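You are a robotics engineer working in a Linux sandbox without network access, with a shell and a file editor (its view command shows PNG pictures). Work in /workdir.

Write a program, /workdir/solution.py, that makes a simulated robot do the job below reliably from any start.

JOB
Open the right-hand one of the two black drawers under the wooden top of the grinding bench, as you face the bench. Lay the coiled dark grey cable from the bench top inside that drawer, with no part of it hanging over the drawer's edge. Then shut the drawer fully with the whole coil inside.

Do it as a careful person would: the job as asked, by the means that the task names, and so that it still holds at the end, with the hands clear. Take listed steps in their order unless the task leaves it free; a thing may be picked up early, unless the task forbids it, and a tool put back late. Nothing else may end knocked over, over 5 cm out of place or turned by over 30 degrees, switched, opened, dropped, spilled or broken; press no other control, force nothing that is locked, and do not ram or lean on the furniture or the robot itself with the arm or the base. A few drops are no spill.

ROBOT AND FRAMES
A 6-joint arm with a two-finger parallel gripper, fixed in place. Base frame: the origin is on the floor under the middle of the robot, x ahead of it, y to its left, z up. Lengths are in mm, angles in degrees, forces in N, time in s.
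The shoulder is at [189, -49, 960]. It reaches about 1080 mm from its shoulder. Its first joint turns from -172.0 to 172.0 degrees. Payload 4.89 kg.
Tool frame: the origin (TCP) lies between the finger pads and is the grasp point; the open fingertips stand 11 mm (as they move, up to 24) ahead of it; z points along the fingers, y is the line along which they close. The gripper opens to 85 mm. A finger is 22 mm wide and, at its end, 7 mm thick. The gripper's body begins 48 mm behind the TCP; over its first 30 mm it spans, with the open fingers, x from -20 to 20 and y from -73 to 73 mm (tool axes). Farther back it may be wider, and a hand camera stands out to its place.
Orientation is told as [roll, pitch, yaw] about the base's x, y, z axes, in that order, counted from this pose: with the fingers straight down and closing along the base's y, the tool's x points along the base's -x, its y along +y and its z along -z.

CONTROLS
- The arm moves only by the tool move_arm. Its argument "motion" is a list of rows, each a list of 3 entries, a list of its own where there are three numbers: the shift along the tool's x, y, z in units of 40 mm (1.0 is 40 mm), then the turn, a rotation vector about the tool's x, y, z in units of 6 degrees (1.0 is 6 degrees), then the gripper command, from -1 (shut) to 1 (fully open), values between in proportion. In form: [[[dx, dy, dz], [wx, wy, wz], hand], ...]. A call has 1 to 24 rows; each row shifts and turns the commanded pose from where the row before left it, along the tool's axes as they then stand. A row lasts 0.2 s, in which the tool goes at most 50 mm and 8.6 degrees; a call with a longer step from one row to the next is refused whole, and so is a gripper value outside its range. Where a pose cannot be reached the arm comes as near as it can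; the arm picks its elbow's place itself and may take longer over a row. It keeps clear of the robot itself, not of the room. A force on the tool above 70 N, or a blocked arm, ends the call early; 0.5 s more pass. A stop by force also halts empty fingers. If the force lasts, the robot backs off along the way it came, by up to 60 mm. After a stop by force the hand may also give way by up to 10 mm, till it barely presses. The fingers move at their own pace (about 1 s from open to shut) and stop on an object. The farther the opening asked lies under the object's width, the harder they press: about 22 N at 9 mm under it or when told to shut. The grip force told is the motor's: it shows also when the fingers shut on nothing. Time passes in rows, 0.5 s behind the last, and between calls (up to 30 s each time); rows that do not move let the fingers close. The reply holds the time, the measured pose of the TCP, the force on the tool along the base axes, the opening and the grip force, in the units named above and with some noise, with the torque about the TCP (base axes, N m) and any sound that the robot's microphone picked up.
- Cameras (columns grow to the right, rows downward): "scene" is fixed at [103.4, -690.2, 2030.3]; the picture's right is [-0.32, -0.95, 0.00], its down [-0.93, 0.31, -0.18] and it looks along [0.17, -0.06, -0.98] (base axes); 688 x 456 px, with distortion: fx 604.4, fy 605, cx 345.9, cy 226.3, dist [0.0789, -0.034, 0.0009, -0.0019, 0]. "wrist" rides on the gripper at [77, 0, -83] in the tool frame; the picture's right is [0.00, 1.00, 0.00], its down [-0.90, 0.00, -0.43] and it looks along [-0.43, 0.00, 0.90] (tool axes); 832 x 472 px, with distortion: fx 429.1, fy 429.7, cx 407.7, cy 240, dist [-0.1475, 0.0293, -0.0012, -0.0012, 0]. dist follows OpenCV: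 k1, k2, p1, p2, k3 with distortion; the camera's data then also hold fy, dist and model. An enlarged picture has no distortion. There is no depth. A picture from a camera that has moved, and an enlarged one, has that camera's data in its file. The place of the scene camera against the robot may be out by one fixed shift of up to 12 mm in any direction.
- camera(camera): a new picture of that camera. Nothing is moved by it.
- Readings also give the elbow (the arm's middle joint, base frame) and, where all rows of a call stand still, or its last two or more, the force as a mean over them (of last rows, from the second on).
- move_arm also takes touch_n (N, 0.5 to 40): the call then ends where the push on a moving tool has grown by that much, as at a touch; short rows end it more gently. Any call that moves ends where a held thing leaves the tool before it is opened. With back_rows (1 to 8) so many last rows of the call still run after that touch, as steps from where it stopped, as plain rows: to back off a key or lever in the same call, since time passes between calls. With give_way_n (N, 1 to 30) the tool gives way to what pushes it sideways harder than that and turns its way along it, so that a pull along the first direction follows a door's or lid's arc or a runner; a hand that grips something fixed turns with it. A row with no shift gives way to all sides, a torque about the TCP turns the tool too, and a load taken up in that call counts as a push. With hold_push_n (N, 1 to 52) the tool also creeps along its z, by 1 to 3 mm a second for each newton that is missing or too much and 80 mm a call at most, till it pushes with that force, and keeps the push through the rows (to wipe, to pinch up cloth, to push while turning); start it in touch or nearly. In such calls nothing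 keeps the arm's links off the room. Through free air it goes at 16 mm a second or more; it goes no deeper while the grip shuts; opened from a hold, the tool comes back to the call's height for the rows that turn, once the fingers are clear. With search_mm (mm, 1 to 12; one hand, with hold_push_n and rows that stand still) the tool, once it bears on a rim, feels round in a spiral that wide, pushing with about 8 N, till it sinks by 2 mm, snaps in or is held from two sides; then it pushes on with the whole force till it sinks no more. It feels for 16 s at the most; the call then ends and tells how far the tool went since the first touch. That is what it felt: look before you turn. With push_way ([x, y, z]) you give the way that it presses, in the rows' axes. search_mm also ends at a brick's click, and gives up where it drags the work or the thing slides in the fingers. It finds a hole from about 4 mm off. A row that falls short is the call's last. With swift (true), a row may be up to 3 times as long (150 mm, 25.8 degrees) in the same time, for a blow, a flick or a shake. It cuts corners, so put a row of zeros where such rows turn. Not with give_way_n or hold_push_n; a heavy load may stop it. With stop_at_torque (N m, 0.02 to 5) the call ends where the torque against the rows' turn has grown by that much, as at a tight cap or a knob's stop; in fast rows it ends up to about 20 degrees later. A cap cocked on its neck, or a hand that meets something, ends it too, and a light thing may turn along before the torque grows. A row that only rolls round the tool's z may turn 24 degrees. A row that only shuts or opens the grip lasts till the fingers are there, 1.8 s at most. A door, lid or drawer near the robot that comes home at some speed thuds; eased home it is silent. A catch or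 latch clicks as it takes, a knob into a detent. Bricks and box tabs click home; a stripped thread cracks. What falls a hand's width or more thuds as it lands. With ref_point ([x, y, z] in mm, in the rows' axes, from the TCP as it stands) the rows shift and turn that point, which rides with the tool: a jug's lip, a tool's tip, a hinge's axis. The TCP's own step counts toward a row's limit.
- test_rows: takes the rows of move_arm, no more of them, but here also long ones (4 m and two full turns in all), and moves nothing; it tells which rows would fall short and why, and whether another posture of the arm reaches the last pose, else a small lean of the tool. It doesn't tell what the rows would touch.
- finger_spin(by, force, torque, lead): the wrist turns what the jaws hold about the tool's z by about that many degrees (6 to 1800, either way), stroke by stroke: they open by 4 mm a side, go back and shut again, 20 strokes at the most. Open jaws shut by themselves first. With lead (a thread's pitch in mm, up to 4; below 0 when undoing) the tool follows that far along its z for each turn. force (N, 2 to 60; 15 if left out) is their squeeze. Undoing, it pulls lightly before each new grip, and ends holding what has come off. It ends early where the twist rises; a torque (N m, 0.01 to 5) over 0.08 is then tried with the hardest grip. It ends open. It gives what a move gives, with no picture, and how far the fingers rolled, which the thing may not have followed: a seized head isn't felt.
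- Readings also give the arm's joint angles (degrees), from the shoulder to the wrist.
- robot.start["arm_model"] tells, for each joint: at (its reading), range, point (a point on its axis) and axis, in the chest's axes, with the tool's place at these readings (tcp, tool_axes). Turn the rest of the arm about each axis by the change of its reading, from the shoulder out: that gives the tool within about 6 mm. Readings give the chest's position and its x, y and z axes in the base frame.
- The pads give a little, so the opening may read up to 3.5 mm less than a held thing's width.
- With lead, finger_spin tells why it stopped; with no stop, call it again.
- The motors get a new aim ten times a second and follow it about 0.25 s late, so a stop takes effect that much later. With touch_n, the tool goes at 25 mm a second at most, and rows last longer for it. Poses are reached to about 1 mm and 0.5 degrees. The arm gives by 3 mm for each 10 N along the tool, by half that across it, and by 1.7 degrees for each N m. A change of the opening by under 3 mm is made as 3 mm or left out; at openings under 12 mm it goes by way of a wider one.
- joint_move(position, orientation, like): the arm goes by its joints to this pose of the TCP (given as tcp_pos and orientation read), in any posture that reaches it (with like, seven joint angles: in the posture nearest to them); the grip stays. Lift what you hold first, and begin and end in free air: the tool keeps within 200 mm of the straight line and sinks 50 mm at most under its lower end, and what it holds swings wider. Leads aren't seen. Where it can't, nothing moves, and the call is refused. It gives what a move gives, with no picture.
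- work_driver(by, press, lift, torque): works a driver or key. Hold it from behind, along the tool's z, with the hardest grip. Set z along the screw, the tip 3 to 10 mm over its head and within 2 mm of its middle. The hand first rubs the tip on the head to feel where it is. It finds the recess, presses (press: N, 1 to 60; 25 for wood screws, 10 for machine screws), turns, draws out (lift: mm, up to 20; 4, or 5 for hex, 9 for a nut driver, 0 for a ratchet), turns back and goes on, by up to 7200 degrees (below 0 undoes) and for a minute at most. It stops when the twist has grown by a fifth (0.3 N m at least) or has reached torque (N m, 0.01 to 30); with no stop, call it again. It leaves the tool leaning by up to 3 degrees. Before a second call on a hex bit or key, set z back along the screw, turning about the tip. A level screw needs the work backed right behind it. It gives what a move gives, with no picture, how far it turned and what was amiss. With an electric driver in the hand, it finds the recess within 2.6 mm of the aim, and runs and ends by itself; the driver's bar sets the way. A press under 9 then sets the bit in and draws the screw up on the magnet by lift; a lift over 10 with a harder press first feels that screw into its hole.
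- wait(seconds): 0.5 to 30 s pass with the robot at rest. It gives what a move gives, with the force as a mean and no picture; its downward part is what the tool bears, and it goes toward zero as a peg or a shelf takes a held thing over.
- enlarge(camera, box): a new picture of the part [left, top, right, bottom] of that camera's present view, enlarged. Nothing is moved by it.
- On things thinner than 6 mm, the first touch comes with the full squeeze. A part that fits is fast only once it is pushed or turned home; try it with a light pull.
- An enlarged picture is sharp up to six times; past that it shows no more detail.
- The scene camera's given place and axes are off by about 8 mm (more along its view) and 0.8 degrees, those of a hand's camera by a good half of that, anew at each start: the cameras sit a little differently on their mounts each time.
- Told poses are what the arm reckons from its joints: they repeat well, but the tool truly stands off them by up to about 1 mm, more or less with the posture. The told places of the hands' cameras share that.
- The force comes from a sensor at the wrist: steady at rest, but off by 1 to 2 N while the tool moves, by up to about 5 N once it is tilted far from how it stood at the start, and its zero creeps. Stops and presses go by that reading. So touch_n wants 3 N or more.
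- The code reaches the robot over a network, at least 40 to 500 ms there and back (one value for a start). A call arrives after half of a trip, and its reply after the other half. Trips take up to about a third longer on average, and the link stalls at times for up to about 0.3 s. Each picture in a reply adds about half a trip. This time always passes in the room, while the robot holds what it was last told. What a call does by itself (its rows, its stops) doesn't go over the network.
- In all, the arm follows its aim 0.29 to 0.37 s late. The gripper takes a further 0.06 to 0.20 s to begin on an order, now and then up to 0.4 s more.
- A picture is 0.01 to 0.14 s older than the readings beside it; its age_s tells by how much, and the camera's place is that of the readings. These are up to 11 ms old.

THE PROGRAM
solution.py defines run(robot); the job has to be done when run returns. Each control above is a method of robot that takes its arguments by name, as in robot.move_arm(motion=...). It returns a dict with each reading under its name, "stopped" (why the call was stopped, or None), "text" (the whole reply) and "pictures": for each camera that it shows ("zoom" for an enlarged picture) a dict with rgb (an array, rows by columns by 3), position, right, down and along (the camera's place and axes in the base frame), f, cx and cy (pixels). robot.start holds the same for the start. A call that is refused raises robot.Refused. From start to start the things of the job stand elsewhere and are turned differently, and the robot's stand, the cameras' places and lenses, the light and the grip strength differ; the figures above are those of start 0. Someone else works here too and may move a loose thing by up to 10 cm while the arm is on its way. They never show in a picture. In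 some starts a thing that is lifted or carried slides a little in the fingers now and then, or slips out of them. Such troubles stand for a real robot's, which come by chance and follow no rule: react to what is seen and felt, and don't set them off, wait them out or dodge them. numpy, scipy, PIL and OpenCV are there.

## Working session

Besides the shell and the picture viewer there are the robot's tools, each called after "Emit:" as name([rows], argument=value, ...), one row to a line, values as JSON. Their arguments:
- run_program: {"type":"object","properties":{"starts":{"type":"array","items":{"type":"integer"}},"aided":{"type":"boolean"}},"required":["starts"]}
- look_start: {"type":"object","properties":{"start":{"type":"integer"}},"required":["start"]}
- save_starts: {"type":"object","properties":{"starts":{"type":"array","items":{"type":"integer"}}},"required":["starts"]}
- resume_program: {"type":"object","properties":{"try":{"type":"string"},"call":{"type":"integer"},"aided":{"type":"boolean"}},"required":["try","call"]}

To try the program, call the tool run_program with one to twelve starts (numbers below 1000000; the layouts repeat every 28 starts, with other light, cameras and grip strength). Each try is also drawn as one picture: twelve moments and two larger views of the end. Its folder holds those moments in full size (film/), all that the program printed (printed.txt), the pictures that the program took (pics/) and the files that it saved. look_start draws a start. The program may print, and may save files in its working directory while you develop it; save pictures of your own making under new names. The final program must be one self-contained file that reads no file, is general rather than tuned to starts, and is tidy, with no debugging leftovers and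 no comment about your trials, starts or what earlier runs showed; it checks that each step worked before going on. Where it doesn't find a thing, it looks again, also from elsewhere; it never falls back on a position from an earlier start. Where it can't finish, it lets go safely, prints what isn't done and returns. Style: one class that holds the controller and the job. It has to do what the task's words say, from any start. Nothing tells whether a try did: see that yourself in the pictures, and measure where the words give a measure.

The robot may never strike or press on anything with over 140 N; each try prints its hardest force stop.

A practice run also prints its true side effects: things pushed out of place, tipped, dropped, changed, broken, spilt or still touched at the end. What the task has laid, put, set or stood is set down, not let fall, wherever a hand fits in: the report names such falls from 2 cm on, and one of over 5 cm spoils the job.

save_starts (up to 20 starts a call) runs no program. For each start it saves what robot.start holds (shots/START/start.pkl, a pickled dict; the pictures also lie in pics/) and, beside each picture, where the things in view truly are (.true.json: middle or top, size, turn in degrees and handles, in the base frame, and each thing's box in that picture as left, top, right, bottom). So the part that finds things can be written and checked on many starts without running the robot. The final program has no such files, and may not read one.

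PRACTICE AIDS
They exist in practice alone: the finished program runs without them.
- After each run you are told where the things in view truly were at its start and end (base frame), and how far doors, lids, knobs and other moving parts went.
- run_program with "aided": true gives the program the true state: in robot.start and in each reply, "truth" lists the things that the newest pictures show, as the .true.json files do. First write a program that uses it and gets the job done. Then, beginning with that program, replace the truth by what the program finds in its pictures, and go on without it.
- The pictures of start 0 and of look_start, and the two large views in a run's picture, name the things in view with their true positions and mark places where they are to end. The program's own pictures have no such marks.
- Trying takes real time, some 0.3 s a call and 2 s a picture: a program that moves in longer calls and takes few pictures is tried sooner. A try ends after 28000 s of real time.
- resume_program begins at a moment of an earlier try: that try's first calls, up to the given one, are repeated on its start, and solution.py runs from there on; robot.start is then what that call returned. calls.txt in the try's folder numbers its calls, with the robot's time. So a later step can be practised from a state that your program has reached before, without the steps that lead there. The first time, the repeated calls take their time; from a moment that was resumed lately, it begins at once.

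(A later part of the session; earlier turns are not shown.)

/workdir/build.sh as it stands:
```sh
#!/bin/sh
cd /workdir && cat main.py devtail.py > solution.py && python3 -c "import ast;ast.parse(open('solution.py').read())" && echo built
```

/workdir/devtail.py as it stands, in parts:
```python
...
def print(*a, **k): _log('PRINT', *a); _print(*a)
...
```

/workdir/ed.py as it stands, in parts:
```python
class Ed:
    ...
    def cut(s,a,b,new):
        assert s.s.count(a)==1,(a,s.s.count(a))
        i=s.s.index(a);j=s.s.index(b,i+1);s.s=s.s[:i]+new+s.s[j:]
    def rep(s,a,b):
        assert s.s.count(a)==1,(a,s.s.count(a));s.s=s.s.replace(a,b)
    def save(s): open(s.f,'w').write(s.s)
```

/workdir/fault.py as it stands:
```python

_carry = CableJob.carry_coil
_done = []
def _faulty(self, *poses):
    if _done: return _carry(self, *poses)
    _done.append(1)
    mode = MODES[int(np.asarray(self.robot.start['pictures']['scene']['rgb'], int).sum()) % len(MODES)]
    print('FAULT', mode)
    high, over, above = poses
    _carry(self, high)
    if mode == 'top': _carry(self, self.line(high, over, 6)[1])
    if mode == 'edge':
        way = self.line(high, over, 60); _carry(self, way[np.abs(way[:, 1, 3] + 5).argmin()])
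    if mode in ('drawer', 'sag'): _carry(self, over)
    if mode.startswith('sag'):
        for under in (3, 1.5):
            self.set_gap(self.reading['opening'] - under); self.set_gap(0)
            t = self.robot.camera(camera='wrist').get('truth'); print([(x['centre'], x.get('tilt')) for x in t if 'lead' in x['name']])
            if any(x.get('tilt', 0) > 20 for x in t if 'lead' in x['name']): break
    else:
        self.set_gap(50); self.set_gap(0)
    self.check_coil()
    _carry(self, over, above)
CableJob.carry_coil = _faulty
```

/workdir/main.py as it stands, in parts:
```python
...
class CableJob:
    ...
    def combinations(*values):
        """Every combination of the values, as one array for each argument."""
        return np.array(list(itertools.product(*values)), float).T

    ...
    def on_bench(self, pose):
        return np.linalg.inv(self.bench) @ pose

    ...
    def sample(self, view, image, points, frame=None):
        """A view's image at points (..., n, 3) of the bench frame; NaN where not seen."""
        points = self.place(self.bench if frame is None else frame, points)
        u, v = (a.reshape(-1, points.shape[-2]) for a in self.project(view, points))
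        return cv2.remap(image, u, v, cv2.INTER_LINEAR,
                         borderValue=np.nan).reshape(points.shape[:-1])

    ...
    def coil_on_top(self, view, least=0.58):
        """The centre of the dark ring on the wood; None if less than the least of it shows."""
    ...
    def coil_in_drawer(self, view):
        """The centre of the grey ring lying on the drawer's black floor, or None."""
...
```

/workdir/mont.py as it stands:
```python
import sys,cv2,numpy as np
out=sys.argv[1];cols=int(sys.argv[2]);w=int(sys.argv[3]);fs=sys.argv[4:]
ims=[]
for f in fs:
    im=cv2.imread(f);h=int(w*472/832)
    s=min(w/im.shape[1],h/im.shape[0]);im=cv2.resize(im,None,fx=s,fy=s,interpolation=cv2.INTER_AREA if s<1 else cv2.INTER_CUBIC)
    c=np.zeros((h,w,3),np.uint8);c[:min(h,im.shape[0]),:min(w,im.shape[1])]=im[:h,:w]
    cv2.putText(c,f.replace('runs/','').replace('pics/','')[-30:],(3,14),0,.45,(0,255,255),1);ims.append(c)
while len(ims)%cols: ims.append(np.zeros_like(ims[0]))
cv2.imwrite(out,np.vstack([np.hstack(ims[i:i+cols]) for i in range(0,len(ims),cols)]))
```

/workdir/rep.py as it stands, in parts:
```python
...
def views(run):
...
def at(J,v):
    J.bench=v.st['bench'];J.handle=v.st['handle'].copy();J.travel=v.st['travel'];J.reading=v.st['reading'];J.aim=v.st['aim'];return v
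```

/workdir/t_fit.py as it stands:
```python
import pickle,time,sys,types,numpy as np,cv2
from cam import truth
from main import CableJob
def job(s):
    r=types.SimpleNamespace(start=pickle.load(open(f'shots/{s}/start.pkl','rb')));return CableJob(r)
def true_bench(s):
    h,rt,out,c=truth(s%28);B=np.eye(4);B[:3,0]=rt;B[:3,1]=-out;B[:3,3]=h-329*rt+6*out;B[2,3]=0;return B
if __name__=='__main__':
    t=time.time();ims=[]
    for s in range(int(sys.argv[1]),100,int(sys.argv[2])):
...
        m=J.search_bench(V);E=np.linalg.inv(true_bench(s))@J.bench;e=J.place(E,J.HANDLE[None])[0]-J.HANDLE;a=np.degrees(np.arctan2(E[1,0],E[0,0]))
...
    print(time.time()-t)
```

```bash
cd /workdir; sed -n 780,1122p main.py
```

```text
            if legs:
                return legs
        raise RuntimeError("the arm cannot move the drawer from where it stands")

    def holds(self, widths):
        return widths[0] < self.reading["opening"] < widths[1]

    def yield_to_drawer(self):
        """Take the drawer's place from where it has pulled the hand, so that nothing strains."""
        pulled = (self.on_bench(self.measured_pose()) - self.on_bench(self.aim))[:3, 3]
        self.handle += pulled * [1, 0, 1]

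    def grip_drawer(self):
        self.set_gap(0)
        if not self.holds(self.DRAWER_GRIP):
            raise RuntimeError("the fingers shut without a hold on the drawer")
        self.yield_to_drawer()

    def face_drawer(self, grip):
        self.gap = self.release_gap = self.RIM_GAP if grip[3] else self.BAR_GAP
        if not self.go_to(self.drawer_pose(grip, self.travel, self.DRAWER_HOVER)):
            raise RuntimeError("no clear way leads to the drawer")
        self.holding = "drawer"

    def take_drawer(self, grip):
        self.face_drawer(grip)
        if not self.move(self.drawer_pose(grip, self.travel), step=5, touch_n=8):
            raise RuntimeError("the hand met something on its way to the drawer")
        self.grip_drawer()

    def change_grip(self, old, new):
        """Swing the loosened hand round the bar and grip it anew."""
        self.set_gap(self.LOOSE_GAP)
        swing = self.drawer_pose(np.linspace(old, new, 15)[1:].T, self.travel)
        if not self.follow(self.bench @ swing, touch_n=12):
            raise RuntimeError("the hand was held up at the handle")
        self.grip_drawer()

    def slide_to(self, grip, travel, **options):
        """Move the held drawer to this travel; False if it stopped before."""
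        free = self.move(self.drawer_pose(grip, travel), **options)
        self.travel = max(self.drawer_pose(grip, 0)[Y, 3] - self.on_bench(self.aim)[Y, 3], 0.0)
        if not self.holds(self.DRAWER_GRIP):
            raise RuntimeError("the drawer slipped out of the fingers")
        return free

    def slide_drawer(self, grip, goal):
        """Move the held drawer along its runners, gently where its catch acts."""
        start = self.travel
        stops = np.linspace(start, goal, int(abs(goal - start) / 90) + 2)[1:]
        if (start < self.CATCH) != (goal < self.CATCH):
            stops = sorted([*stops, self.CATCH], reverse=bool(goal < start))
        for stop in stops:
            if stop <= 0:
                self.slide_to(grip, -18, step=2, touch_n=22)
                return
            step, push = (2, 40) if min(self.travel, stop) < self.CATCH - 1 else (10, 25)
            if not self.slide_to(grip, stop, step=step, touch_n=push):
                back = np.clip(start, self.travel - 70, self.travel + 70)
                self.slide_to(grip, back, step=5, touch_n=25)
                raise RuntimeError("the drawer could not be moved all the way")
            self.yield_to_drawer()

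    def leave_drawer(self):
        self.set_gap(self.release_gap)
        self.move(self.on_bench(self.aim) @ self.shift(z=-self.DRAWER_HOVER), step=15)
        self.holding = None

    def stages(self, ends):
        """The first end, then the travels on the way at which the hand can change, then the rest."""
        left = abs(self.travel - ends[0])
        between = [travel for travel in self.STAGES if abs(travel - ends[0]) < left - 20]
        return [ends[0], *sorted(between, reverse=ends[0] > 0), *ends[1:]]

    def work_drawer(self, ends):
        """Move the drawer to one of these travels, in stages if need be, and let go of it."""
        self.travel_known, goal = False, None
        while goal not in ends:
            legs = self.drawer_legs(self.stages(ends))
            held = legs[0][0]
            self.take_drawer(held)
            for grip, goal in legs:
                if (grip != held).any():
                    self.change_grip(held, grip)
                self.slide_drawer(grip, goal)
            self.leave_drawer()

    def look_into_drawer(self):
        """Look down on the open drawer, and take its travel from what shows."""
        view = self.look_at([self.handle[X], self.handle[Y] + 15 - self.travel / 2, 800], 440, 13,
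                            slack=9)
        travel = self.drawer_travel(view)
        if travel is None or abs(travel - self.travel) > 10:
            self.travel = self.shut_gap() if travel is None else travel
        self.travel_known = True
        return view

    def shut_gap(self):
        """How far the drawer stands from shut, as seen from where it was first measured."""
        view = self.look_from([self.on_bench(self.shut_view.tool)])
        shut, now = self.find_handle(self.shut_view), self.find_handle(view)
        if shut is None or now is None:
            raise RuntimeError("the handle cannot be seen")
        return max(shut[Y] - now[Y], 0.0)

    def open_drawer(self):
        if not self.travel_known:
            self.look_into_drawer()
        if self.travel < self.LEAST_TRAVEL:
            self.work_drawer(self.OPEN_TRAVELS)
            self.look_into_drawer()
        if self.travel < self.LEAST_TRAVEL:
            raise RuntimeError("the drawer is not open far enough")

    def shut_drawer(self):
        if not self.travel_known:
            self.look_into_drawer()
        self.work_drawer([0.0])
        self.travel, self.travel_known = self.shut_gap(), True
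        if self.travel > 3:
            raise RuntimeError(f"the drawer still stands {self.travel:.0f} mm open")

    # ------------------------------------------------------------------ step 3: the coil

    def wall_pose(self, grip, centre):
        """The tool's pose for a grip (bearing, side, tilt) on the wall of a coil lying flat."""
        bearing, side, tilt = grip
        sin, cos = np.sin(np.radians(np.abs(tilt))), np.cos(np.radians(tilt))
        bite = (self.WALL - 1.0 - 11.0 * sin) / cos
        return (self.shift(*centre) @ self.turn(Z, bearing) @ self.shift(y=self.RING)
                @ self.turn(Z, 90 - 90 * side) @ self.FINGERS_DOWN @ self.turn(Y, tilt)
                @ self.shift(z=bite - self.finger_reach(2 * self.WALL)))

    def raised(self, poses, heights):
        """Poses raised by these heights, and drawn back by half of the tool's tilt."""
        way = UP - poses[..., :3, 2]
        offsets = way[..., None, :] * (np.reshape(heights, (-1, 1)) / way[..., None, Z:])
        return self.shift(*np.moveaxis(offsets, -1, 0)) @ poses[..., None, :, :]

    def coil_clearance(self, poses, grip, touching):
        """The least clearance of the held coil, level or sagging, along paths of poses."""
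        rim = self.ring(self.RING, 20) - [0, self.RING, 0]
        rims = np.vstack([rim, self.place(self.turn(X, 14), rim)]) + [0, self.RING, 0]
        held = np.linalg.inv(self.wall_pose((0, *grip[1:]), (0, 0, 0)))
        points = self.place(poses @ held, rims)
        return (self.room_distance(points, self.travel, touching) - self.WALL - 3).min((-1, -2))

    def plan_setting_down(self, grip, lifted):
        """The tool's poses over the drawer and down on its floor for this grip, or None."""
        front = self.handle[Y] + self.DRAWER[0, 1, Y] - self.travel
        bearing, x, y = self.combinations(np.arange(0, 360, 15), (-180, -90, 0, 90, 180),
                                          (-10, 0, 10))
        spots = (self.handle[X] + x, front / 2 + y, self.drawer_floor() + self.WALL)
        downs = self.wall_pose((bearing, *grip[1:]), spots)
        rises = np.linspace(0, self.CARRY_HEIGHT - downs[0, Z, 3], 9)
        shafts = self.shift(z=rises) @ downs[:, None]
        room = np.minimum(self.path_clearance(shafts, self.RELEASE_GAP, touching=True),
                          self.coil_clearance(shafts, grip, True))
        rolls = self.solve(shafts[:, -1])[:, 5] - self.solve(lifted)[5]
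        cost = (np.abs(rolls) / 25 + np.abs(spots[X] - lifted[X, 3]) / 60 + np.abs(x) / 200
                - np.minimum(room, 32))
        for best in self.cheapest(cost, room > 8, 12):
            way = self.line(lifted, shafts[best, -1], 24)
            if min(self.path_clearance(way, 2 * self.WALL),
                   self.coil_clearance(way, grip, False)) > 8:
                return shafts[best, -1], downs[best]
        return None

    def plan_pick(self, centre, last=None):
        """A grip on the coil's wall from which it can be laid in the drawer, or None."""
        grips = self.combinations(np.arange(0, 360, 12), (-1, 1), (0, 8, 16, 24, 32, 40, 48, 56))
        shafts = self.raised(self.wall_pose(grips, centre), np.linspace(0, self.HOVER, 5))
        room = self.path_clearance(shafts, self.WALL_GAP, touching=True)
        joints = self.solve(shafts[:, -1])
        cost = (grips[2] / 2 - np.minimum(room, 25) + np.abs(joints[:, 5]) / 40
                + np.maximum(25 - joints[:, 2], 0) / 2)
        for bearing in self.tried_bearings:
            cost += 6 * (np.cos(np.radians(grips[0] - bearing)) > 0.9)
        if last is not None:
            cost -= 8 * (grips.T == last).all(1)
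        for best in self.cheapest(cost, room > 2, 15):
            grip, shaft = grips[:, best], shafts[best]
            drop = self.plan_setting_down(grip, shaft[-1])
            if drop is not None:
                return SimpleNamespace(grip=grip, centre=centre, low=shaft[0], high=shaft[-1],
                                       over_drawer=drop[0], in_drawer=drop[1])
        return None

    def find_coil(self):
        """The coil's centre on the bench top, looked for from several places."""
        stand = self.place(np.linalg.inv(self.bench), self.shoulder[None])[0]
        self.top_views = self.top_views[:2]
        for x, lean in ((200, 27), (260, -27), (230, 0), (-200, 0), (480, 0)):
            lean += np.degrees(np.arctan2(stand[X] - x, 1600))
            self.top_views.append(self.look_at([x, 340, self.TOP], 580, 32, lean))
            centre = self.coil_on_top(self.top_views[-1])
            if centre is not None and len(self.top_views) > 3:
                return centre
        raise RuntimeError("the coil was not found")

    def coil_near(self, view, centre):
        """The coil's centre in a close view, on the surface where it was last seen, or None."""
        return self.coil_on_top(view, 0.4) if centre[Z] > self.TOP else self.coil_in_drawer(view)

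    def hover_over_coil(self, centre):
        """Bring the open fingers over the coil's wall, following it if it has been moved."""
        plan = None
        for _ in range(5):
            self.map_things(centre)
            plan = self.plan_pick(centre, plan and plan.grip)
            if plan is None:
                raise RuntimeError("no grip on the coil is in reach and clear of other things")
            self.gap = self.WALL_GAP
            if not self.go_to(plan.high):
                self.tried_bearings.append(plan.grip[0])
                raise RuntimeError("no clear way leads to the coil")
            view = self.look()
            centre = self.coil_near(view, centre)
            if centre is None:
                raise RuntimeError("the coil is no longer where it was seen")
            if np.linalg.norm(centre - plan.centre) < 14:
                plan.centre, plan.low = centre, self.wall_pose(plan.grip, centre)
                return plan
            if centre[Z] > self.TOP:
                self.top_views.append(view)
        raise RuntimeError("the coil does not stay in its place")

    def grip_coil(self, plan):
        """Feel for the surface on both sides of the wall, grip the wall and check the hold."""
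        self.tried_bearings.append(plan.grip[0])
        lead = self.finger_reach(2 * self.WALL) - self.finger_reach(self.WALL_GAP)
        near, deep = self.raised(plan.low, [55, -lead - 7])
        self.move(near, step=15)
        self.move(deep, step=3.5, touch_n=5)
        touched = self.on_bench(self.measured_pose())[Z, 3] - plan.low[Z, 3]
        if touched < 3:
            self.move(self.raised(plan.low, [max(touched + lead + 2, -3)])[0])
            self.set_gap(0)
            centre = self.coil_near(self.look(), plan.centre)
            if (self.holds(self.WALL_GRIP) and centre is not None
                    and np.linalg.norm(centre - plan.centre) < 25):
                self.holding, self.coil_state = "coil", "lifted"
                return
            self.set_gap(self.WALL_GAP)
        self.move(plan.high, step=15)
        raise RuntimeError("the fingers did not close round the coil's wall")

    def check_coil(self):
        if not self.holds(self.WALL_GRIP):
            raise RuntimeError("the coil slipped out of the fingers")

    def carry_coil(self, *poses):
        for pose in poses:
            free = self.move(pose, step=25)
            self.check_coil()
            if not free:
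                raise RuntimeError("the arm was held up with the coil")

    def lay_coil(self, grip, pose):
        """Lower the coil by touch till it lies flat, and let go; False if it does not get down.

        A coil that sags in the fingers lands on its far side first and is swung down about it."""
        self.move(self.shift(z=-8) @ pose, step=6, touch_n=8)
        self.check_coil()
        rise = self.on_bench(self.aim)[Z, 3] - pose[Z, 3]
        if rise > 6:
            sags = np.linspace(np.arcsin(min(rise / (2 * self.RING), 1)), -0.06, 16)
            inward = -grip[1] * pose[:3, 1]
            offsets = 2 * self.RING * (np.outer(1 - np.cos(sags), inward)
                                       + np.outer(np.sin(sags), UP))
            arc = self.shift(*offsets.T) @ pose
            self.move_by(3 * UP)
            self.move(self.shift(z=3) @ arc[0], step=5, touch_n=10)
            self.follow(self.bench @ arc, touch_n=28)
            self.check_coil()
        if self.on_bench(self.aim)[Z, 3] > pose[Z, 3] + 18:
            return False
        self.release_coil()
        return True

    def release_coil(self):
        """Open the fingers and rise clear of the drawer and the top."""
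        self.set_gap(self.RELEASE_GAP)
        self.holding = None
        self.move_by(max(self.CARRY_HEIGHT - self.on_bench(self.aim)[Z, 3], 0) * UP, step=25)

    def stow_coil(self):
        """Lay the coil in the drawer. One that has fallen in is laid anew if the hand fits."""
        centre = None
        if self.coil_state != "untouched":
            centre = self.coil_in_drawer(self.look_into_drawer())
        if centre is None:
            centre = self.find_coil()
        elif (self.coil_state == "laid" or len(self.tried_bearings) > 3
              or self.plan_pick(centre) is None):
            return
        plan = self.hover_over_coil(centre)
        self.grip_coil(plan)
        self.carry_coil(plan.high, plan.over_drawer, self.shift(z=125) @ plan.in_drawer)
        if not self.lay_coil(plan.grip, plan.in_drawer):
            self.carry_coil(plan.over_drawer, plan.high)
            self.lay_coil(plan.grip, plan.low)
            raise RuntimeError("the coil does not get down to the drawer's floor")
        self.coil_state = "laid"
        if self.coil_in_drawer(self.look_into_drawer()) is None:
            raise RuntimeError("the coil does not show in the drawer")

    # ------------------------------------------------------------------ the job

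    def let_go(self):
        """Let go of whatever is held, without letting it fall, and draw the hand back."""
        if self.holding == "drawer":
            self.leave_drawer()
        elif self.holding == "coil":
            if self.holds(self.WALL_GRIP):
                height = self.on_bench(self.aim)[Z, 3] - self.drawer_floor()
                self.move_by(-height * UP, step=5, touch_n=25)
            self.release_coil()

    def attempt(self, step, name, tries):
        """Do a step, starting it afresh when it fails; False once the tries are used up."""
        for _ in range(tries):
            try:
                step()
                return True
            except (RuntimeError, self.robot.Refused) as trouble:
                print(f"Trouble while trying to {name}: {trouble}.")
                self.let_go()
        return False

    def run(self):
        steps = [(self.survey, "find the drawer", 3), (self.open_drawer, "open the drawer", 5),
                 (self.stow_coil, "lay the coil in it", 7), (self.shut_drawer, "shut it", 5)]
        while steps and self.attempt(*steps[0]):
            steps.pop(0)
        if steps:
            print("Not done: " + ", ".join(name for _, name, _ in steps) + ".")
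        else:
            print("The coil lies in the right-hand drawer, and the drawer is shut.")


def run(robot):
    CableJob(robot).run()
```

```bash
cd /workdir; cat rep.py; cat ed.py; cat last.py; cat summ.py; ls runs | tail -30; ls runs/ | wc -l
```

```text
"""offline: views of a run"""
import glob,json,pickle,cv2,numpy as np,os
from t_fit import job,true_bench
np.set_printoptions(suppress=True,precision=1,linewidth=170)
def pic(f):
    p=json.load(open(f.replace('.png','.json')));p['rgb']=cv2.imread(f)[...,::-1].copy();return p
def views(run):
    run=glob.glob(f'runs/{run}*')[0];s=int(run.split('start')[1]);J=job(s if s<100 else s%28)
    S=pickle.load(open(run+'/states.pkl','rb'));out=[]
    fs=sorted(glob.glob(run+'/pics/*.png'));fs=[f for f in fs if '_zoom' not in f]
    J.camera_mount=np.linalg.inv(S[1]['aim'])@J.camera_pose(pic(fs[1]))
    S=[st for i,st in enumerate(S) if i<2 or not (st['pos']==S[0]['pos'] or st['pos']==S[1]['pos'])]
    for f,st in zip(fs,S):
        p=pic(f);assert np.abs(np.subtract(p['position'],st['pos'])).max()<1,(f,st['pos'])
        J.reading=st['reading'];J.camera_error=st.get('err',np.eye(4));J.aim=st['aim'];v=J.develop(p,'scene' not in f);v.st=st;v.file=f;v.rgb=p['rgb'];out.append(v)
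    return J,out
def at(J,v):
    J.bench=v.st['bench'];J.handle=v.st['handle'].copy();J.travel=v.st['travel'];J.reading=v.st['reading'];J.aim=v.st['aim'];return v
class Ed:
    def __init__(s,f='main.py'): s.f=f;s.s=open(f).read()
    def cut(s,a,b,new):
        assert s.s.count(a)==1,(a,s.s.count(a))
        i=s.s.index(a);j=s.s.index(b,i+1);s.s=s.s[:i]+new+s.s[j:]
    def rep(s,a,b):
        assert s.s.count(a)==1,(a,s.s.count(a));s.s=s.s.replace(a,b)
    def save(s): open(s.f,'w').write(s.s)
"""montage: for each run, the picture that showed the coil in the drawer, and the last picture"""
import sys,glob,re,subprocess
fs=[]
for run in sorted(sum((glob.glob(f'runs/{a}*') for a in sys.argv[1:]),[]),key=lambda r:(r[:8],int(r.split('start')[1]))):
    p=sorted(glob.glob(run+'/pics/*_wrist.png'));fs+=p[-2:]
subprocess.run(['python3','mont.py','viz/a.png','4','415']+fs)
import sys,glob,pickle,re,numpy as np
from t_fit import true_bench
np.set_printoptions(suppress=True,precision=1,linewidth=170)
def err(B,s):
    E=np.linalg.inv(true_bench(s))@B;h=(E@[329,6,798,1])[:2]-[329,6];return f'{np.degrees(np.arctan2(E[1,0],E[0,0])):5.1f}deg {h[0]:4.0f} {h[1]:4.0f}'
for run in sorted(sum((glob.glob(f'runs/{a}*') for a in sys.argv[1:]),[]),key=lambda r:(r[:8],int(r.split('start')[1]))):
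    s=int(run.split('start')[1]);S=pickle.load(open(run+'/states.pkl','rb'));L=open(run+'/log.txt').read()
    F=np.array([[float(x) for x in m.split()] for m in re.findall(r' F\[([^\]]*)\]',L)])
    gf=max(map(float,re.findall(r' gf ([\d.]+)',L)))
    hs=re.findall(r"find_handle\(NS\) -> (\[.*?\])",L);hs=[" ".join(h.split()[-2] for h in hs)]
    print(f'{s:4d} L{s%28:<2d} fit',err(S[min(4,len(S)-1)]['bench'],s),'| end',err(S[-1]['bench'],s),f"z {S[-1]['handle'][2]:.0f} | tri {hs[-1] if hs else None} Fmax {np.linalg.norm(F,axis=1).max():.0f} gf {gf:.0f} limit {L.count('its limit')} exc {L.count('  ! ')}")
020_start49
020_start61
020_start78
020_start81
020_start82
020_start83
020_start85
020_start98
021_start104
021_start114
021_start118
021_start120
021_start122
021_start124
021_start125
021_start127
021_start129
021_start135
021_start136
021_start48
022_start0
022_start1
022_start11
022_start16
022_start2
022_start3
022_start4
022_start5
022_start6
022_start8
81
```

```bash
cd /workdir; cp main.py main_022.py; cat > /tmp/e1.py <<'EOF'
import sys; sys.path.insert(0,'/workdir')
from ed import Ed
e=Ed()
e.rep('''    def develop(self, picture, on_hand=True):
''','''    def behind_top(self, eye, points, margin):
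        """Which points the bench top hides from the eye; both are given in the bench frame."""
        slope = (eye[..., Y] - points[..., Y]) / (eye[..., Z] - points[..., Z])
        rise = np.where(slope > 0, self.TOP, self.TOP_UNDERSIDE) - points[..., Z]
        return (points[..., Z] < self.TOP_UNDERSIDE) & (points[..., Y] + slope * rise > -margin)

    def develop(self, picture, on_hand=True):
''')
e.cut('''            rise = (self.TOP_UNDERSIDE - points[:, Z]) / (eye[..., Z] - points[:, Z])
''','''            soft = 0.5 if width''','''            hidden = self.behind_top(eye, points, width)
''')
e.rep('''        plan = self.sample(view, image, np.stack(np.broadcast_arrays(xs, ys[:, None], height), -1))
        plan = cv2.GaussianBlur(plan, (3, 3), 1.0)
''','''        places = np.stack(np.broadcast_arrays(xs, ys[:, None], height), -1)
        plan = self.sample(view, image, places)
        plan[self.behind_top(self.on_bench(view.pose)[:3, 3], places, 6)] = np.nan
        plan = cv2.GaussianBlur(plan, (3, 3), 1.0)
''')
e.save()
EOF
python3 /tmp/e1.py; cat t_fit.py | head -30
cat > t_ind.py <<'EOF'
"""drawer ring score in every view of the runs in which the drawer is open"""
import sys,glob,numpy as np
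from rep import *
for run in sorted(sum((glob.glob(f'runs/{a}*') for a in sys.argv[1:]),[])):
    name=run.split('/')[1]
    import rep
    g=glob.glob
    rep.glob=type('G',(),{'glob':staticmethod(lambda p,name=name:[f'runs/{name}'] if p==f'runs/{name}*' else g(p))})
    try: J,V=views(name)
    except Exception as e: print(name,'ERR',repr(e)[:80]);continue
    res=[]
    rs=J.ring_search
    out=[]
    def spy(*a):
        r=rs(*a);out.append(r);return r
    J.ring_search=spy
    for v in V[2:]:
        at(J,v)
        if J.travel<200: continue
        J.coil_in_drawer(v);c,m=out[-1];eye=J.on_bench(v.pose)[:3,3]
        if eye[1]>20: continue
        res.append(f"{v.file.split('/')[-1][:3]}:z{eye[2]:.0f} {m:.2f}@{c[0]:.0f},{c[1]:.0f}")
    print(name,' | '.join(res),flush=True)
EOF
timeout 500 python3 t_ind.py 022 021 020
```

```text
import pickle,time,sys,types,numpy as np,cv2
from cam import truth
from main import CableJob
def job(s):
    r=types.SimpleNamespace(start=pickle.load(open(f'shots/{s}/start.pkl','rb')));return CableJob(r)
def true_bench(s):
    h,rt,out,c=truth(s%28);B=np.eye(4);B[:3,0]=rt;B[:3,1]=-out;B[:3,3]=h-329*rt+6*out;B[2,3]=0;return B
if __name__=='__main__':
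    t=time.time();ims=[]
    for s in range(int(sys.argv[1]),100,int(sys.argv[2])):
        J=job(s);P=J.robot.start['pictures'];V=J.first_views
        m=J.search_bench(V);E=np.linalg.inv(true_bench(s))@J.bench;e=J.place(E,J.HANDLE[None])[0]-J.HANDLE;a=np.degrees(np.arctan2(E[1,0],E[0,0]))
        if abs(a)>2 or abs(e[0])>40 or abs(e[1])>30: print(s,'ang %.1f'%a,e[:2].round(),flush=True)
    print(time.time()-t)
020_start31 038:z1229 0.17@571,40 | 040:z1284 0.00@76,-167 | 043:z1298 0.19@571,19 | 065:z1229 0.87@133,-110
020_start42 042:z1229 0.20@558,10 | 044:z1285 0.00@84,-167 | 047:z1314 0.23@564,31 | 069:z1229 0.88@243,-104
020_start47 033:z1230 0.20@575,28 | 036:z1212 0.00@80,-167 | 038:z1308 0.19@545,61 | 061:z1229 0.88@236,-107
020_start48 
020_start49 054:z1229 0.24@524,-14 | 057:z1339 0.12@83,-59 | 059:z1374 0.19@464,49 | 081:z1229 0.84@242,-116
020_start61 040:z1230 0.21@101,1 | 043:z1349 0.22@104,-152 | 045:z1205 0.07@527,-8 | 068:z1228 0.88@329,-104
020_start78 047:z1228 0.24@556,7 | 050:z1284 0.00@79,-167 | 052:z1324 0.22@553,34 | 074:z1229 0.95@232,-122
020_start81 036:z1223 0.13@136,-17 | 038:z1286 0.00@82,-167 | 065:z1223 0.91@244,-122
020_start82 051:z1229 0.16@117,7 | 053:z1286 0.00@72,-167 | 056:z1311 0.20@561,34 | 078:z1229 0.94@225,-107
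020_start83 046:z1228 0.23@552,-2 | 048:z1286 0.00@78,-167 | 051:z1363 0.17@411,-56 | 053:z1082 0.22@291,49 | 060:z1012 0.19@267,61 | 073:z1228 0.83@330,-119
020_start85 034:z1229 0.22@574,-5 | 036:z1343 0.00@79,-167 | 063:z1228 0.96@238,-98
020_start98 052:z1228 0.20@506,-20 | 054:z1285 0.00@80,-167 | 057:z1363 0.18@488,46 | 079:z1229 0.87@239,-107
021_start104 035:z1229 0.19@94,31 | 038:z1330 0.00@82,-167 | 063:z1230 1.00@424,-98
021_start114 037:z1229 0.21@80,7 | 039:z1380 0.07@137,-26 | 042:z1337 0.19@494,43 | 064:z1228 0.93@230,-98
021_start118 037:z1229 0.20@407,-5 | 041:z1320 0.15@95,-104 | 043:z1324 0.20@494,37 | 065:z1229 0.87@233,-104
021_start120 037:z1229 0.22@138,-11 | 040:z1333 0.00@81,-167 | 042:z1349 0.22@576,37 | 065:z1229 0.95@234,-98
021_start122 044:z1228 0.21@97,16 | 047:z1209 0.00@79,-167 | 050:z1321 0.23@574,34 | 073:z1228 0.98@235,-101
021_start124 050:z1228 0.18@94,13 | 053:z1316 0.14@91,-110 | 056:z1327 0.00@76,-167 | 078:z1229 0.94@319,-107
021_start125 040:z1228 0.25@576,10 | 042:z1207 0.00@81,-167 | 045:z1313 0.24@507,58 | 071:z1228 0.83@234,-110
021_start127 048:z1230 0.26@136,-20 | 050:z1342 0.10@100,-56 | 053:z1335 0.00@79,-167 | 075:z1228 0.93@238,-125
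021_start129 035:z1229 0.31@531,-26 | 037:z1205 0.00@81,-167 | 040:z1320 0.20@564,61 | 063:z1228 0.85@237,-104
021_start135 035:z1228 0.28@552,-14 | 038:z1328 0.00@78,-167 | 040:z1357 0.17@489,46 | 062:z1229 0.92@321,-107
021_start136 037:z1229 0.21@92,10 | 039:z1355 0.08@92,-5 | 041:z1326 0.19@440,64 | 063:z1228 0.94@236,-104
021_start48 035:z1228 0.22@89,4 | 038:z1330 0.00@77,-167 | 062:z1229 1.00@419,-101
022_start0 ERR AssertionError(('runs/022_start0/pics/054_wrist.png', [np.float64(142.3), np.flo
022_start1 ERR AssertionError(('runs/022_start1/pics/053_wrist.png', [np.float64(830.6), np.flo
022_start11 037:z1229 0.24@91,1 | 039:z1336 0.00@79,-167 | 063:z1228 0.23@91,7 | 065:z1313 0.00@79,-167 | 088:z1229 0.76@235,-116
022_start16 038:z1154 0.20@175,-2 | 040:z1287 0.05@85,31 | 044:z1305 0.28@574,22 | 067:z1154 0.98@103,-107 | 069:z921 0.85@103,-107 | 075:z851 0.60@100,-110 | 087:z1154 0.91@151,-122
022_start2 037:z1228 0.26@141,-20 | 039:z1380 0.07@90,-47 | 042:z1336 0.17@444,43 | 063:z1227 0.23@144,-20
022_start3 037:z1229 0.21@553,10 | 039:z1338 0.12@82,-62 | 042:z1379 0.15@436,-53 | 063:z1228 0.24@556,10 | 065:z1265 0.00@82,-167 | 088:z1229 0.84@229,-119
022_start4 ERR AssertionError(('runs/022_start4/pics/058_wrist.png', [np.float64(234.6), np.flo
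022_start5 037:z1228 0.25@93,-11 | 040:z1348 0.21@108,-149 | 042:z1202 0.06@573,55 | 063:z1229 0.25@93,-2 | 065:z1250 0.00@81,-167 | 068:z1204 0.06@564,-11 | 070:z1079 0.23@330,34 | 076:z1009 0.30@354,40 | 087:z1229 0.85@240,-119
022_start6 ERR AssertionError(('runs/022_start6/pics/057_wrist.png', [np.float64(125.7), np.flo
022_start8 ERR AssertionError(('runs/022_start8/pics/057_wrist.png', [np.float64(479.0), np.flo
```

```bash
cd /workdir; cat > /tmp/e2.py <<'EOF'
import sys; sys.path.insert(0,'/workdir')
from ed import Ed
e=Ed()
e.rep('''    def coil_in_drawer(self, view):
        """The centre of the grey ring lying on the drawer's black floor, or None."""
''','''    def coil_in_drawer(self, view, least=0.46):
        """The centre of the grey ring on the black floor; None if less than the least shows."""
''')
e.rep('''        return centre if match > 0.3 else None
''','''        return centre if match > least else None
''')
e.rep('''        return self.coil_on_top(view, 0.4) if centre[Z] > self.TOP else self.coil_in_drawer(view)
''','''        if centre[Z] > self.TOP:
            return self.coil_on_top(view, 0.4)
        return self.coil_in_drawer(view, 0.35)
''')
e.save()
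EOF
python3 /tmp/e2.py; awk 'length>100{print FILENAME": "FNR": "length}' main.py; grep -n "FAULT" runs/022*/log.txt; tail -40 runs/022_start2/log.txt | cut -c1-220
```

```text
main.py: 273: 102
main.py: 753: 101
main.py: 855: 101
runs/022_start0/log.txt:72:PRINT FAULT sag
runs/022_start1/log.txt:71:PRINT FAULT sag
runs/022_start11/log.txt:75:PRINT FAULT top
runs/022_start16/log.txt:79:PRINT FAULT edge
runs/022_start2/log.txt:75:PRINT FAULT edge
runs/022_start3/log.txt:76:PRINT FAULT top
runs/022_start4/log.txt:76:PRINT FAULT sag
runs/022_start5/log.txt:76:PRINT FAULT edge
runs/022_start6/log.txt:76:PRINT FAULT sag
runs/022_start8/log.txt:75:PRINT FAULT sag
#45 t108 move_arm 1  p[215.   -6.5 999.8] F[ 0.1 -0.1  0.7] op 84.7 gf 0.0 q[ 60  37  61  85 110 -56]
#46 t111 move_arm 11  p[ 332.9 -165.3 1121.4] F[0.1 0.2 0.1] op 84.7 gf 0.2 q[42  7 84 78 90 -2]
#47 camera {'camera': 'wrist'}
  = look_at([329.64, -124.00, 800], 440, 13) -> NS  [0.1s] travel 290.0
  = drawer_travel(NS) -> 286.00  [0.0s] travel 290.0
  = ring_search(NS, arr(472, 832), [  80.6 -167. ], [578.6 110. ], 758.74, fn) -> [[245.6 109.  758.7], 0.46]  [0.0s] travel 290.0
  = coil_in_drawer(NS) -> [245.6 109.  758.7]  [0.0s] travel 290.0
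  = plan_pick([245.6 109.  758.7]) -> None  [0.1s] travel 290.0
  = stow_coil() -> None  [0.2s] travel 290.0
  = drawer_legs([0.00, 60.00, 100.00, 135.00, 165.00]) -> [[[ 44. -20.   1.   0.], 62.14], [[78.  0.  1.  0.], 0.00]]  [0.2s] travel 290.0
#48 t117 move_arm 15  p[ 249.7 -208.6  962.6] F[-0.7 -0.6 -1. ] op 35.5 gf 0.0 q[ 63   6 141 192 111  80]
#49 t119 move_arm 4  p[ 282.2 -312.7  880.3] F[-0.6 -0.4 -0.7] op 35.5 gf 0.1 q[ 75  25 153 219 133 105]
#50 t120 move_arm 2  p[ 310.4 -317.9  834.8] F[-0.9 -0.8 -0.7] op 35.5 gf 0.0 q[ 67  30 157 222 124 109]
#51 t123 move_arm 10 {'touch_n': 8} p[ 327.5 -286.9  801.4] F[-0.8 -1.2 -0.4] op 35.5 gf 0.1 q[ 61  41 154 233 121 103]
#52 t125 move_arm 1  p[ 327.5 -285.7  803. ] F[-0.4  3.7  3.1] op 11.6 gf 34.6 q[ 61  40 153 232 121 104]
  = take_drawer([ 44. -20.   1.   0.]) -> None  [1.3s] travel 290.0
#53 t129 move_arm 8 {'touch_n': 25} p[ 327.1 -213.   802.7] F[ 0.  -6.8  3.6] op 11.6 gf 35.0 q[ 57  38 144 222 118 101]
#54 t133 move_arm 8 {'touch_n': 25} p[ 326.6 -136.6  802.9] F[-0.9 -6.   1.5] op 11.6 gf 35.1 q[ 55  39 134 214 117  99]
#55 t137 move_arm 8 {'touch_n': 25} p[326.6 -61.1 802.4] F[ 0.2 -5.9  2.2] op 11.6 gf 34.7 q[ 53  42 122 206 116  98]
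  = slide_drawer([ 44. -20.   1.   0.], 62.14) -> None  [0.0s] travel 62.1
#56 t139 move_arm 1  p[326.6 -61.1 802.4] F[-0.2 -0.9 -0.9] op 30.0 gf 0.0 q[ 53  42 122 206 116  98]
#57 t143 move_arm 14 {'touch_n': 12} p[327.7 -61.2 797.7] F[-0.7 -1.  -1.6] op 30.0 gf 0.0 q[ 42  65 122 266  88  90]
#58 t144 move_arm 1  p[327.9 -60.9 799.2] F[-0.8  0.4  3.3] op 11.2 gf 34.9 q[ 42  65 122 266  88  90]
  = change_grip([ 44. -20.   1.   0.], [78.  0.  1.  0.]) -> None  [0.0s] travel 62.1
#59 t147 move_arm 4 {'touch_n': 25} p[327.6 -25.2 799.2] F[ 0.5 -6.3  3.8] op 11.2 gf 35.2 q[ 42  65 117 260  88  90]
#60 t151 move_arm 22 {'touch_n': 22} p[327.5   0.4 799.2] F[ 0.5 -4.3  1.7] op 11.2 gf 34.9 q[ 43  65 114 257  88  90] STOP stopped in row 18: the force on the tool changed by as much as was ask
  = slide_drawer([78.  0.  1.  0.], 0.00) -> None  [0.0s] travel 0.0
#61 t153 move_arm 1  p[327.5   0.4 799.2] F[-0.8 -1.7 -1.5] op 36.5 gf 0.0 q[ 43  65 114 257  88  90]
#62 t155 move_arm 4  p[327.  -45.5 807.3] F[-1.  -0.7 -2. ] op 36.9 gf 0.0 q[ 42  63 121 262  88  90]
  = leave_drawer() -> None  [0.0s] travel 0.0
#63 t157 move_arm 1  p[327.  -45.5 807.3] F[-0.7 -0.7 -1.9] op 85.1 gf 0.0 q[ 42  63 121 262  88  90]
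#64 t160 move_arm 7  p[200.  -76.5 853.2] F[-0.1 -0.7 -2.1] op 85.1 gf 0.1 q[ 56  48 126 241  90  53]
#65 t162 move_arm 10  p[ 324.  -141.8  955.6] F[-0.9 -0.6 -1.5] op 85.1 gf 0.0 q[ 43   3 132 168  89  -2]
#66 camera {'camera': 'wrist'}
  = find_handle(NS) -> [329.1   0.5 798. ]  [0.0s] travel 0.0
  = find_handle(NS) -> [329.3   0.5 798. ]  [0.0s] travel 0.0
  = shut_gap() -> 0.00  [0.4s] travel 0.0
  = shut_drawer() -> None  [1.9s] travel 0.0
PRINT The coil lies in the right-hand drawer, and the drawer is shut.
BENCH [0.7052531588616177, -0.7089555570807735] [212.97818577585488, 779.4072473953249] handle(base) [448.3 551.4 798. ]
```

```bash
cd /workdir; cat cam.py | head -40; ls runs/021_start104; cat runs/021_start104/printed.txt; cat gstat.py
```

```text
import numpy as np, cv2, json, pickle
class Cam:
    def __init__(s,p):
        s.rgb=p['rgb'];s.pos=np.array(p['position'],float)
        R=np.array([p['right'],p['down'],p['along']],float);u,_,v=np.linalg.svd(R);s.R=u@v
        s.K=np.array([[p['f'],0,p['cx']],[0,p.get('fy',p['f']),p['cy']],[0,0,1.]]);s.dist=np.array(p.get('dist',np.zeros(5)),float)
    @staticmethod
    def load(f):
        p=json.load(open(f.replace('.png','.json')));p['rgb']=cv2.imread(f)[...,::-1].copy();return Cam(p)
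    def project(s,P):
        q=(np.asarray(P,float)-s.pos)@s.R.T
        z=np.maximum(q[...,2],1e-6);x=q[...,0]/z;y=q[...,1]/z;r2=x*x+y*y;k1,k2,p1,p2,k3=s.dist
        bad=(q[...,2]<=1)|(r2>2.5);r2=np.minimum(r2,2.5)
        g=1+r2*(k1+r2*(k2+r2*k3))
        u=x*g+2*p1*x*y+p2*(r2+2*x*x);v=y*g+p1*(r2+2*y*y)+2*p2*x*y
        o=np.stack([u*s.K[0,0]+s.K[0,2],v*s.K[1,1]+s.K[1,2]],-1);o[bad]=-1e4
        return o
    def rays(s,uv):
        n=cv2.undistortPointsIter(np.asarray(uv,float).reshape(-1,1,2),s.K,s.dist,None,None,(3,30,1e-6)).reshape(-1,2)
        d=np.c_[n,np.ones(len(n))]@s.R;return d/np.linalg.norm(d,axis=1)[:,None]
    def hit(s,uv,n,d):
        r=s.rays(uv);n=np.array(n,float);return s.pos+r*((d-s.pos@n)/(r@n))[:,None]
    def ortho(s,o,a,b,na,nb):
        P=np.array(o,float)+np.arange(na)[None,:,None]*np.array(a,float)+np.arange(nb)[:,None,None]*np.array(b,float)
        m=s.project(P).astype(np.float32)
        return cv2.remap(s.rgb,m[...,0],m[...,1],cv2.INTER_CUBIC)
def tri(cams,uvs):
    A=np.zeros((3,3));b=np.zeros(3)
    for c,u in zip(cams,uvs):
        d=c.rays([u])[0];M=np.eye(3)-np.outer(d,d);A+=M;b+=M@c.pos
    P=np.linalg.solve(A,b);return P,[np.round(c.project(P)-u,1) for c,u in zip(cams,uvs)]
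def truth(s):
    t=json.load(open(f'shots/{s}/pics/000_scene.true.json'))['things']
    dr=[x for x in t if x['name']=='right grinding bench drawer'][0];co=[x for x in t if 'lead' in x['name']][0]
    out=np.array(dr['axis'],float);out/=np.linalg.norm(out)
    return np.array(dr['handles'][0]),np.cross([0,0,1],out),out,np.array(co['centre'])
calls.txt
film
film.png
log.txt
pics
printed.txt
solution.py
states.pkl
The coil lies in the right-hand drawer, and the drawer is shut.
import sys,glob,re
for run in sorted(sum((glob.glob(f'runs/{a}*') for a in sys.argv[1:]),[]),key=lambda r:(r[:8],int(r.split('start')[1]))):
    L=open(run+'/log.txt').read().split('\n')
    for i,l in enumerate(L):
        if '= hover_over_coil' in l:
            g=re.search(r'grip \[(.*?)\]',l).group(1).split();dz=re.search(r'drop \[(.*?)\]',l).group(1).split()[2]
            out=[]
            for m in L[i+1:]:
                if 'hover_over' in m or 'look_at' in m: break
                r=re.search(r' p\[(.*?)\] F\[(.*?)\] op ([\d.]+) gf ([\d.]+)',m)
                if r: out.append(f"{r[1].split()[2]}/{r[2].split()[2]}/{r[3]}"+('*' if 'STOP' in m else ''))
            print(run[5:],'tilt',g[2],'plan',dz,' '.join(out[1:11]))
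```

```bash
cd /workdir; for r in runs/01[89]* runs/02[01]*; do echo -n "$r: "; grep -h "= coil_on_top" $r/log.txt | sed -e 's/.*-> //' -e 's/  \[.*s\] travel.*//' | tr '\n' ' '; echo; done
```

```text
runs/018_start29: [181.2 412.6 911. ] [178.1 411.2 911. ] [182.9 416.4 911. ] [181.  429.7 911. ] 
runs/018_start31: [198.3 296.2 911. ] [194.2 301.3 911. ] [211.8 305.5 911. ] [208.1 302.9 911. ] [216.6 322.  911. ] [198.8 308.8 911. ] [195.2 309.7 911. ] [219.2 314.5 911. ] [215.2 313.2 911. ] [234.6 321.9 911. ] [210.6 316.1 911. ] [206.4 315.9 911. ] [224.4 323.2 911. ] [225.9 323.  911. ] [236.6 338.1 911. ] [220.1 328.  911. ] [215.9 327.6 911. ] [237.1 332.1 911. ] [232.8 330.5 911. ] [250.7 340.2 911. ] [228.7 335.9 911. ] [225.6 334.4 911. ] [247.1 334.3 911. ] [245.4 332.8 911. ] [228.9 336.  911. ] [224.8 331.7 911. ] [246.  336.6 911. ] [244.6 335.7 911. ] [262.4 344.6 911. ] [241.9 336.4 911. ] [237.3 338.6 911. ] [258.9 339.5 911. ] [257.1 338.2 911. ] 
runs/018_start33: [287.1 107.8 911. ] [280.5 106.3 911. ] [275.1 117.2 911. ] [273.6 126.6 911. ] 
runs/018_start38: [133.5 226.3 911. ] [131.6 224.3 911. ] [122.1 235.6 911. ] [124.8 236.9 911. ] 
runs/018_start42: [175.5 153.3 911. ] [175.7 152.  911. ] [175.8 149.3 911. ] [173.6 155.9 911. ] 
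runs/018_start45: [163.5 129.9 911. ] [162.7 126.7 911. ] [165.8 123.5 911. ] [169.4 119.1 911. ] 
runs/018_start47: [228.3 106.1 911. ] [231.9 102.2 911. ] [225.2  92.1 911. ] [226.6  85.2 911. ] 
runs/018_start48: [303.2 444.6 911. ] [303.6 439.5 911. ] [305.8 434.1 911. ] [306.5 429.1 911. ] [525.8 280.7 911. ] None None None [528.6 275.3 911. ] [525.6 280.  911. ] None None None [529.8 274.1 911. ] [526.2 281.1 911. ] None None None [528.4 275.6 911. ] [525.6 279.7 911. ] None None None [528.7 274.8 911. ] [525.6 280.  911. ] None None None [530.4 270.6 911. ] [525.8 279.9 911. ] None None None [528.7 275.6 911. ] 
runs/018_start50: [316.7  66.7 911. ] [317.8  65.8 911. ] [316.5  64.1 911. ] [317.6  68.4 911. ] 
runs/018_start51: [262.6 395.7 911. ] [263.7 396.1 911. ] [258.5 396.3 911. ] [261.4 400.8 911. ] 
runs/018_start54: [264.  162.4 911. ] [264.5 162.6 911. ] [266.6 175.4 911. ] [271.8 179.6 911. ] 
runs/018_start56: [284.1  95.7 911. ] [283.8  98.9 911. ] [288.8  98.6 911. ] [297.5 103.5 911. ] 
runs/019_start48: 
runs/020_start31: [194.6 293.7 911. ] [193.5 294.3 911. ] [195.7 296.3 911. ] [188.1 303.3 911. ] 
runs/020_start42: [176.3 145.  911. ] [171.1 144.  911. ] [171.7 146.1 911. ] [169.  147.8 911. ] 
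runs/020_start47: [230.4  97.4 911. ] [228.6  95.9 911. ] [223.4  97.7 911. ] [223.1  97.4 911. ] 
runs/020_start48: 
runs/020_start49: [292.3  76.7 911. ] [289.5  72.  911. ] [290.2  71.1 911. ] [288.7  71.9 911. ] 
runs/020_start61: [283.  110.2 911. ] [280.9 107.9 911. ] [279.6 110.9 911. ] [277.  112.8 911. ] 
runs/020_start78: [316.5  60.6 911. ] [308.2  60.7 911. ] [316.3  63.2 911. ] [314.6  59.5 911. ] 
runs/020_start81: [ 60.1 338.3 911. ] [ 60.1 336.7 911. ] [ 55.2 340.6 911. ] [ 58.4 341.1 911. ] 
runs/020_start82: [265.5 166.  911. ] [264.1 166.2 911. ] [261.3 169.5 911. ] [253.8 174.6 911. ] 
runs/020_start83: [290.7  55.5 911. ] [294.4  57.4 911. ] [289.8  53.5 911. ] [285.4  44.8 911. ] 
runs/020_start85: [180.7 410.8 911. ] [178.3 407.1 911. ] [172.5 414.1 911. ] [173.3 427.3 911. ] 
runs/020_start98: [175.6 150.9 911. ] [173.3 149.3 911. ] [174.4 151.5 911. ] [178.1 152.9 911. ] 
runs/021_start104: [300.8 442.8 911. ] [300.  440.9 911. ] [299.8 438.9 911. ] [300.  443.6 911. ] 
runs/021_start114: [234.8 283.5 911. ] [234.1 280.8 911. ] [235.8 282.  911. ] [237.1 284.3 911. ] 
runs/021_start118: [285.9 261.8 911. ] [281.2 258.7 911. ] [278.4 268.9 911. ] [274.7 273.3 911. ] 
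runs/021_start120: [242.8 270.3 911. ] [237.7 269.1 911. ] [238.7 277.3 911. ] [234.2 282.2 911. ] 
runs/021_start122: [129.  230.1 911. ] [128.4 227.7 911. ] [127.6 229.5 911. ] [128.6 229.2 911. ] 
runs/021_start124: [283.4 305.9 911. ] [280.2 306.6 911. ] [287.8 309.9 911. ] [295.9 312.5 911. ] 
runs/021_start125: [171.  192.1 911. ] [164.1 192.  911. ] [170.2 206.3 911. ] [169.  205.3 911. ] [171.3 206.  911. ] 
runs/021_start127: [233.1 268.6 911. ] [227.9 265.6 911. ] [228.8 272.  911. ] [231.8 275.7 911. ] 
runs/021_start129: [172.1 130.  911. ] [171.7 128.5 911. ] [167.8 129.3 911. ] [163.9 131.1 911. ] 
runs/021_start135: [261.2 398.2 911. ] [260.3 395.9 911. ] [264.1 396.2 911. ] [266.  397.6 911. ] 
runs/021_start136: [257.4 173.7 911. ] [253.1 172.1 911. ] [254.8 179.2 911. ] [253.7 186.6 911. ] 
runs/021_start48: [304.6 445.1 911. ] [305.7 441.1 911. ] [302.2 439.6 911. ] [301.4 443.2 911. ] grep: runs/019_start48/log.txt: No such file or directory
```

```bash
cd /workdir; cat > /tmp/e3.py <<'EOF'
import sys; sys.path.insert(0,'/workdir')
from ed import Ed
e=Ed()
e.rep('''        distances += [np.maximum(2 * np.linalg.norm(joints - posture, axis=-1, keepdims=True) - 16, 0)
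                      for posture in self.refused_postures]
''','''        for posture in self.refused_postures:
            apart = np.linalg.norm(joints - posture, axis=-1, keepdims=True)
            distances.append(np.maximum(2 * apart - 16, 0))
''')
e.rep('''        grips = self.combinations((78, 70, 62, 52, 44, 37, 31), np.arange(-30, 31, 10), (-1, 1), [0])
''','''        grips = self.combinations((78, 70, 62, 52, 44, 37, 31), range(-30, 31, 10), (-1, 1), [0])
''')
e.rep('''        """The first end, then the travels on the way at which the hand can change, then the rest."""
''','''        """The first end, the travels on the way at which the hand can change, the other ends."""
''')
e.save()
EOF
python3 /tmp/e3.py; awk 'length>100{print FILENAME": "FNR": "length}' main.py; ./build.sh; (echo "MODES=['edge']"; cat fault.py) >> solution.py
```

```text
built
```

Emit:
run_program(starts=[2,5,9,13], aided=true)

```text
start 2: the program ran to its end; ended at 203 s after 86 calls; force stops 0; side effects: none; picture: runs/023_start2/film.png
truly, at the start (base frame, mm): right grinding bench drawer middle [578.0, 678.0, 778.0], slid to 0.0 (shut 0.0, open 415.0); coiled grey lead middle [575.0, 812.0, 911.0], turned -170.0 degrees
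truly, at the end (base frame, mm): right grinding bench drawer middle [578.0, 678.0, 778.0], slid to -0.0 (shut 0.0, open 415.0); masking tape middle [379.0, 874.0, 912.0], turned 135.0 degrees; cordless drill middle [746.0, 599.0, 1011.0], turned 155.0 degrees
truly, parts that move: right grinding bench drawer slides from 0 (shut) to 415 (open) mm: 0 at the start, 0 to 286.4 on the way, -0 at the end
FAULT edge
Trouble while trying to lay the coil in it: the coil slipped out of the fingers.
The coil lies in the right-hand drawer, and the drawer is shut.

start 5: the program ran to its end; ended at 187 s after 87 calls; force stops 0; side effects: none; picture: runs/023_start5/film.png
truly, at the start (base frame, mm): right grinding bench drawer middle [171.0, -988.0, 778.0], slid to 0.0 (shut 0.0, open 415.0); coiled grey lead middle [220.0, -911.0, 911.0], turned 94.0 degrees
truly, at the end (base frame, mm): right grinding bench drawer middle [171.0, -988.0, 778.0], slid to 0.0 (shut 0.0, open 415.0); masking tape middle [420.0, -950.0, 912.0], turned 0.0 degrees
truly, parts that move: right grinding bench drawer slides from 0 (shut) to 415 (open) mm: 0 at the start, 0 to 285.6 on the way, 0 at the end
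FAULT edge
Trouble while trying to lay the coil in it: the coil slipped out of the fingers.
The coil lies in the right-hand drawer, and the drawer is shut.

start 9: the program ran to its end; ended at 209 s after 94 calls; force stops 0; side effects: none; picture: runs/023_start9/film.png
truly, at the start (base frame, mm): right grinding bench drawer middle [431.0, -896.0, 778.0], slid to 0.0 (shut 0.0, open 415.0); coiled grey lead middle [450.0, -795.0, 911.0], turned 14.0 degrees
truly, at the end (base frame, mm): right grinding bench drawer middle [431.0, -896.0, 778.0], slid to 0.0 (shut 0.0, open 415.0); cordless drill middle [352.0, -1065.0, 1011.0], turned 65.0 degrees
truly, parts that move: right grinding bench drawer slides from 0 (shut) to 415 (open) mm: 0 at the start, 0 to 289.2 on the way, 0 at the end
FAULT edge
Trouble while trying to lay the coil in it: the coil slipped out of the fingers.
The coil lies in the right-hand drawer, and the drawer is shut.

start 13: the program ran to its end; ended at 226 s after 91 calls; force stops 0; side effects: none; picture: runs/023_start13/film.png
truly, at the start (base frame, mm): right grinding bench drawer middle [466.0, -932.0, 778.0], slid to 0.0 (shut 0.0, open 415.0); coiled grey lead middle [590.0, -826.0, 911.0], turned 100.0 degrees
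truly, at the end (base frame, mm): right grinding bench drawer middle [466.0, -932.0, 778.0], slid to -0.0 (shut 0.0, open 415.0)
truly, parts that move: right grinding bench drawer slides from 0 (shut) to 415 (open) mm: 0 at the start, 0 to 285.6 on the way, -0 at the end
FAULT edge
Trouble while trying to lay the coil in it: the coil slipped out of the fingers.
The coil lies in the right-hand drawer, and the drawer is shut.
```

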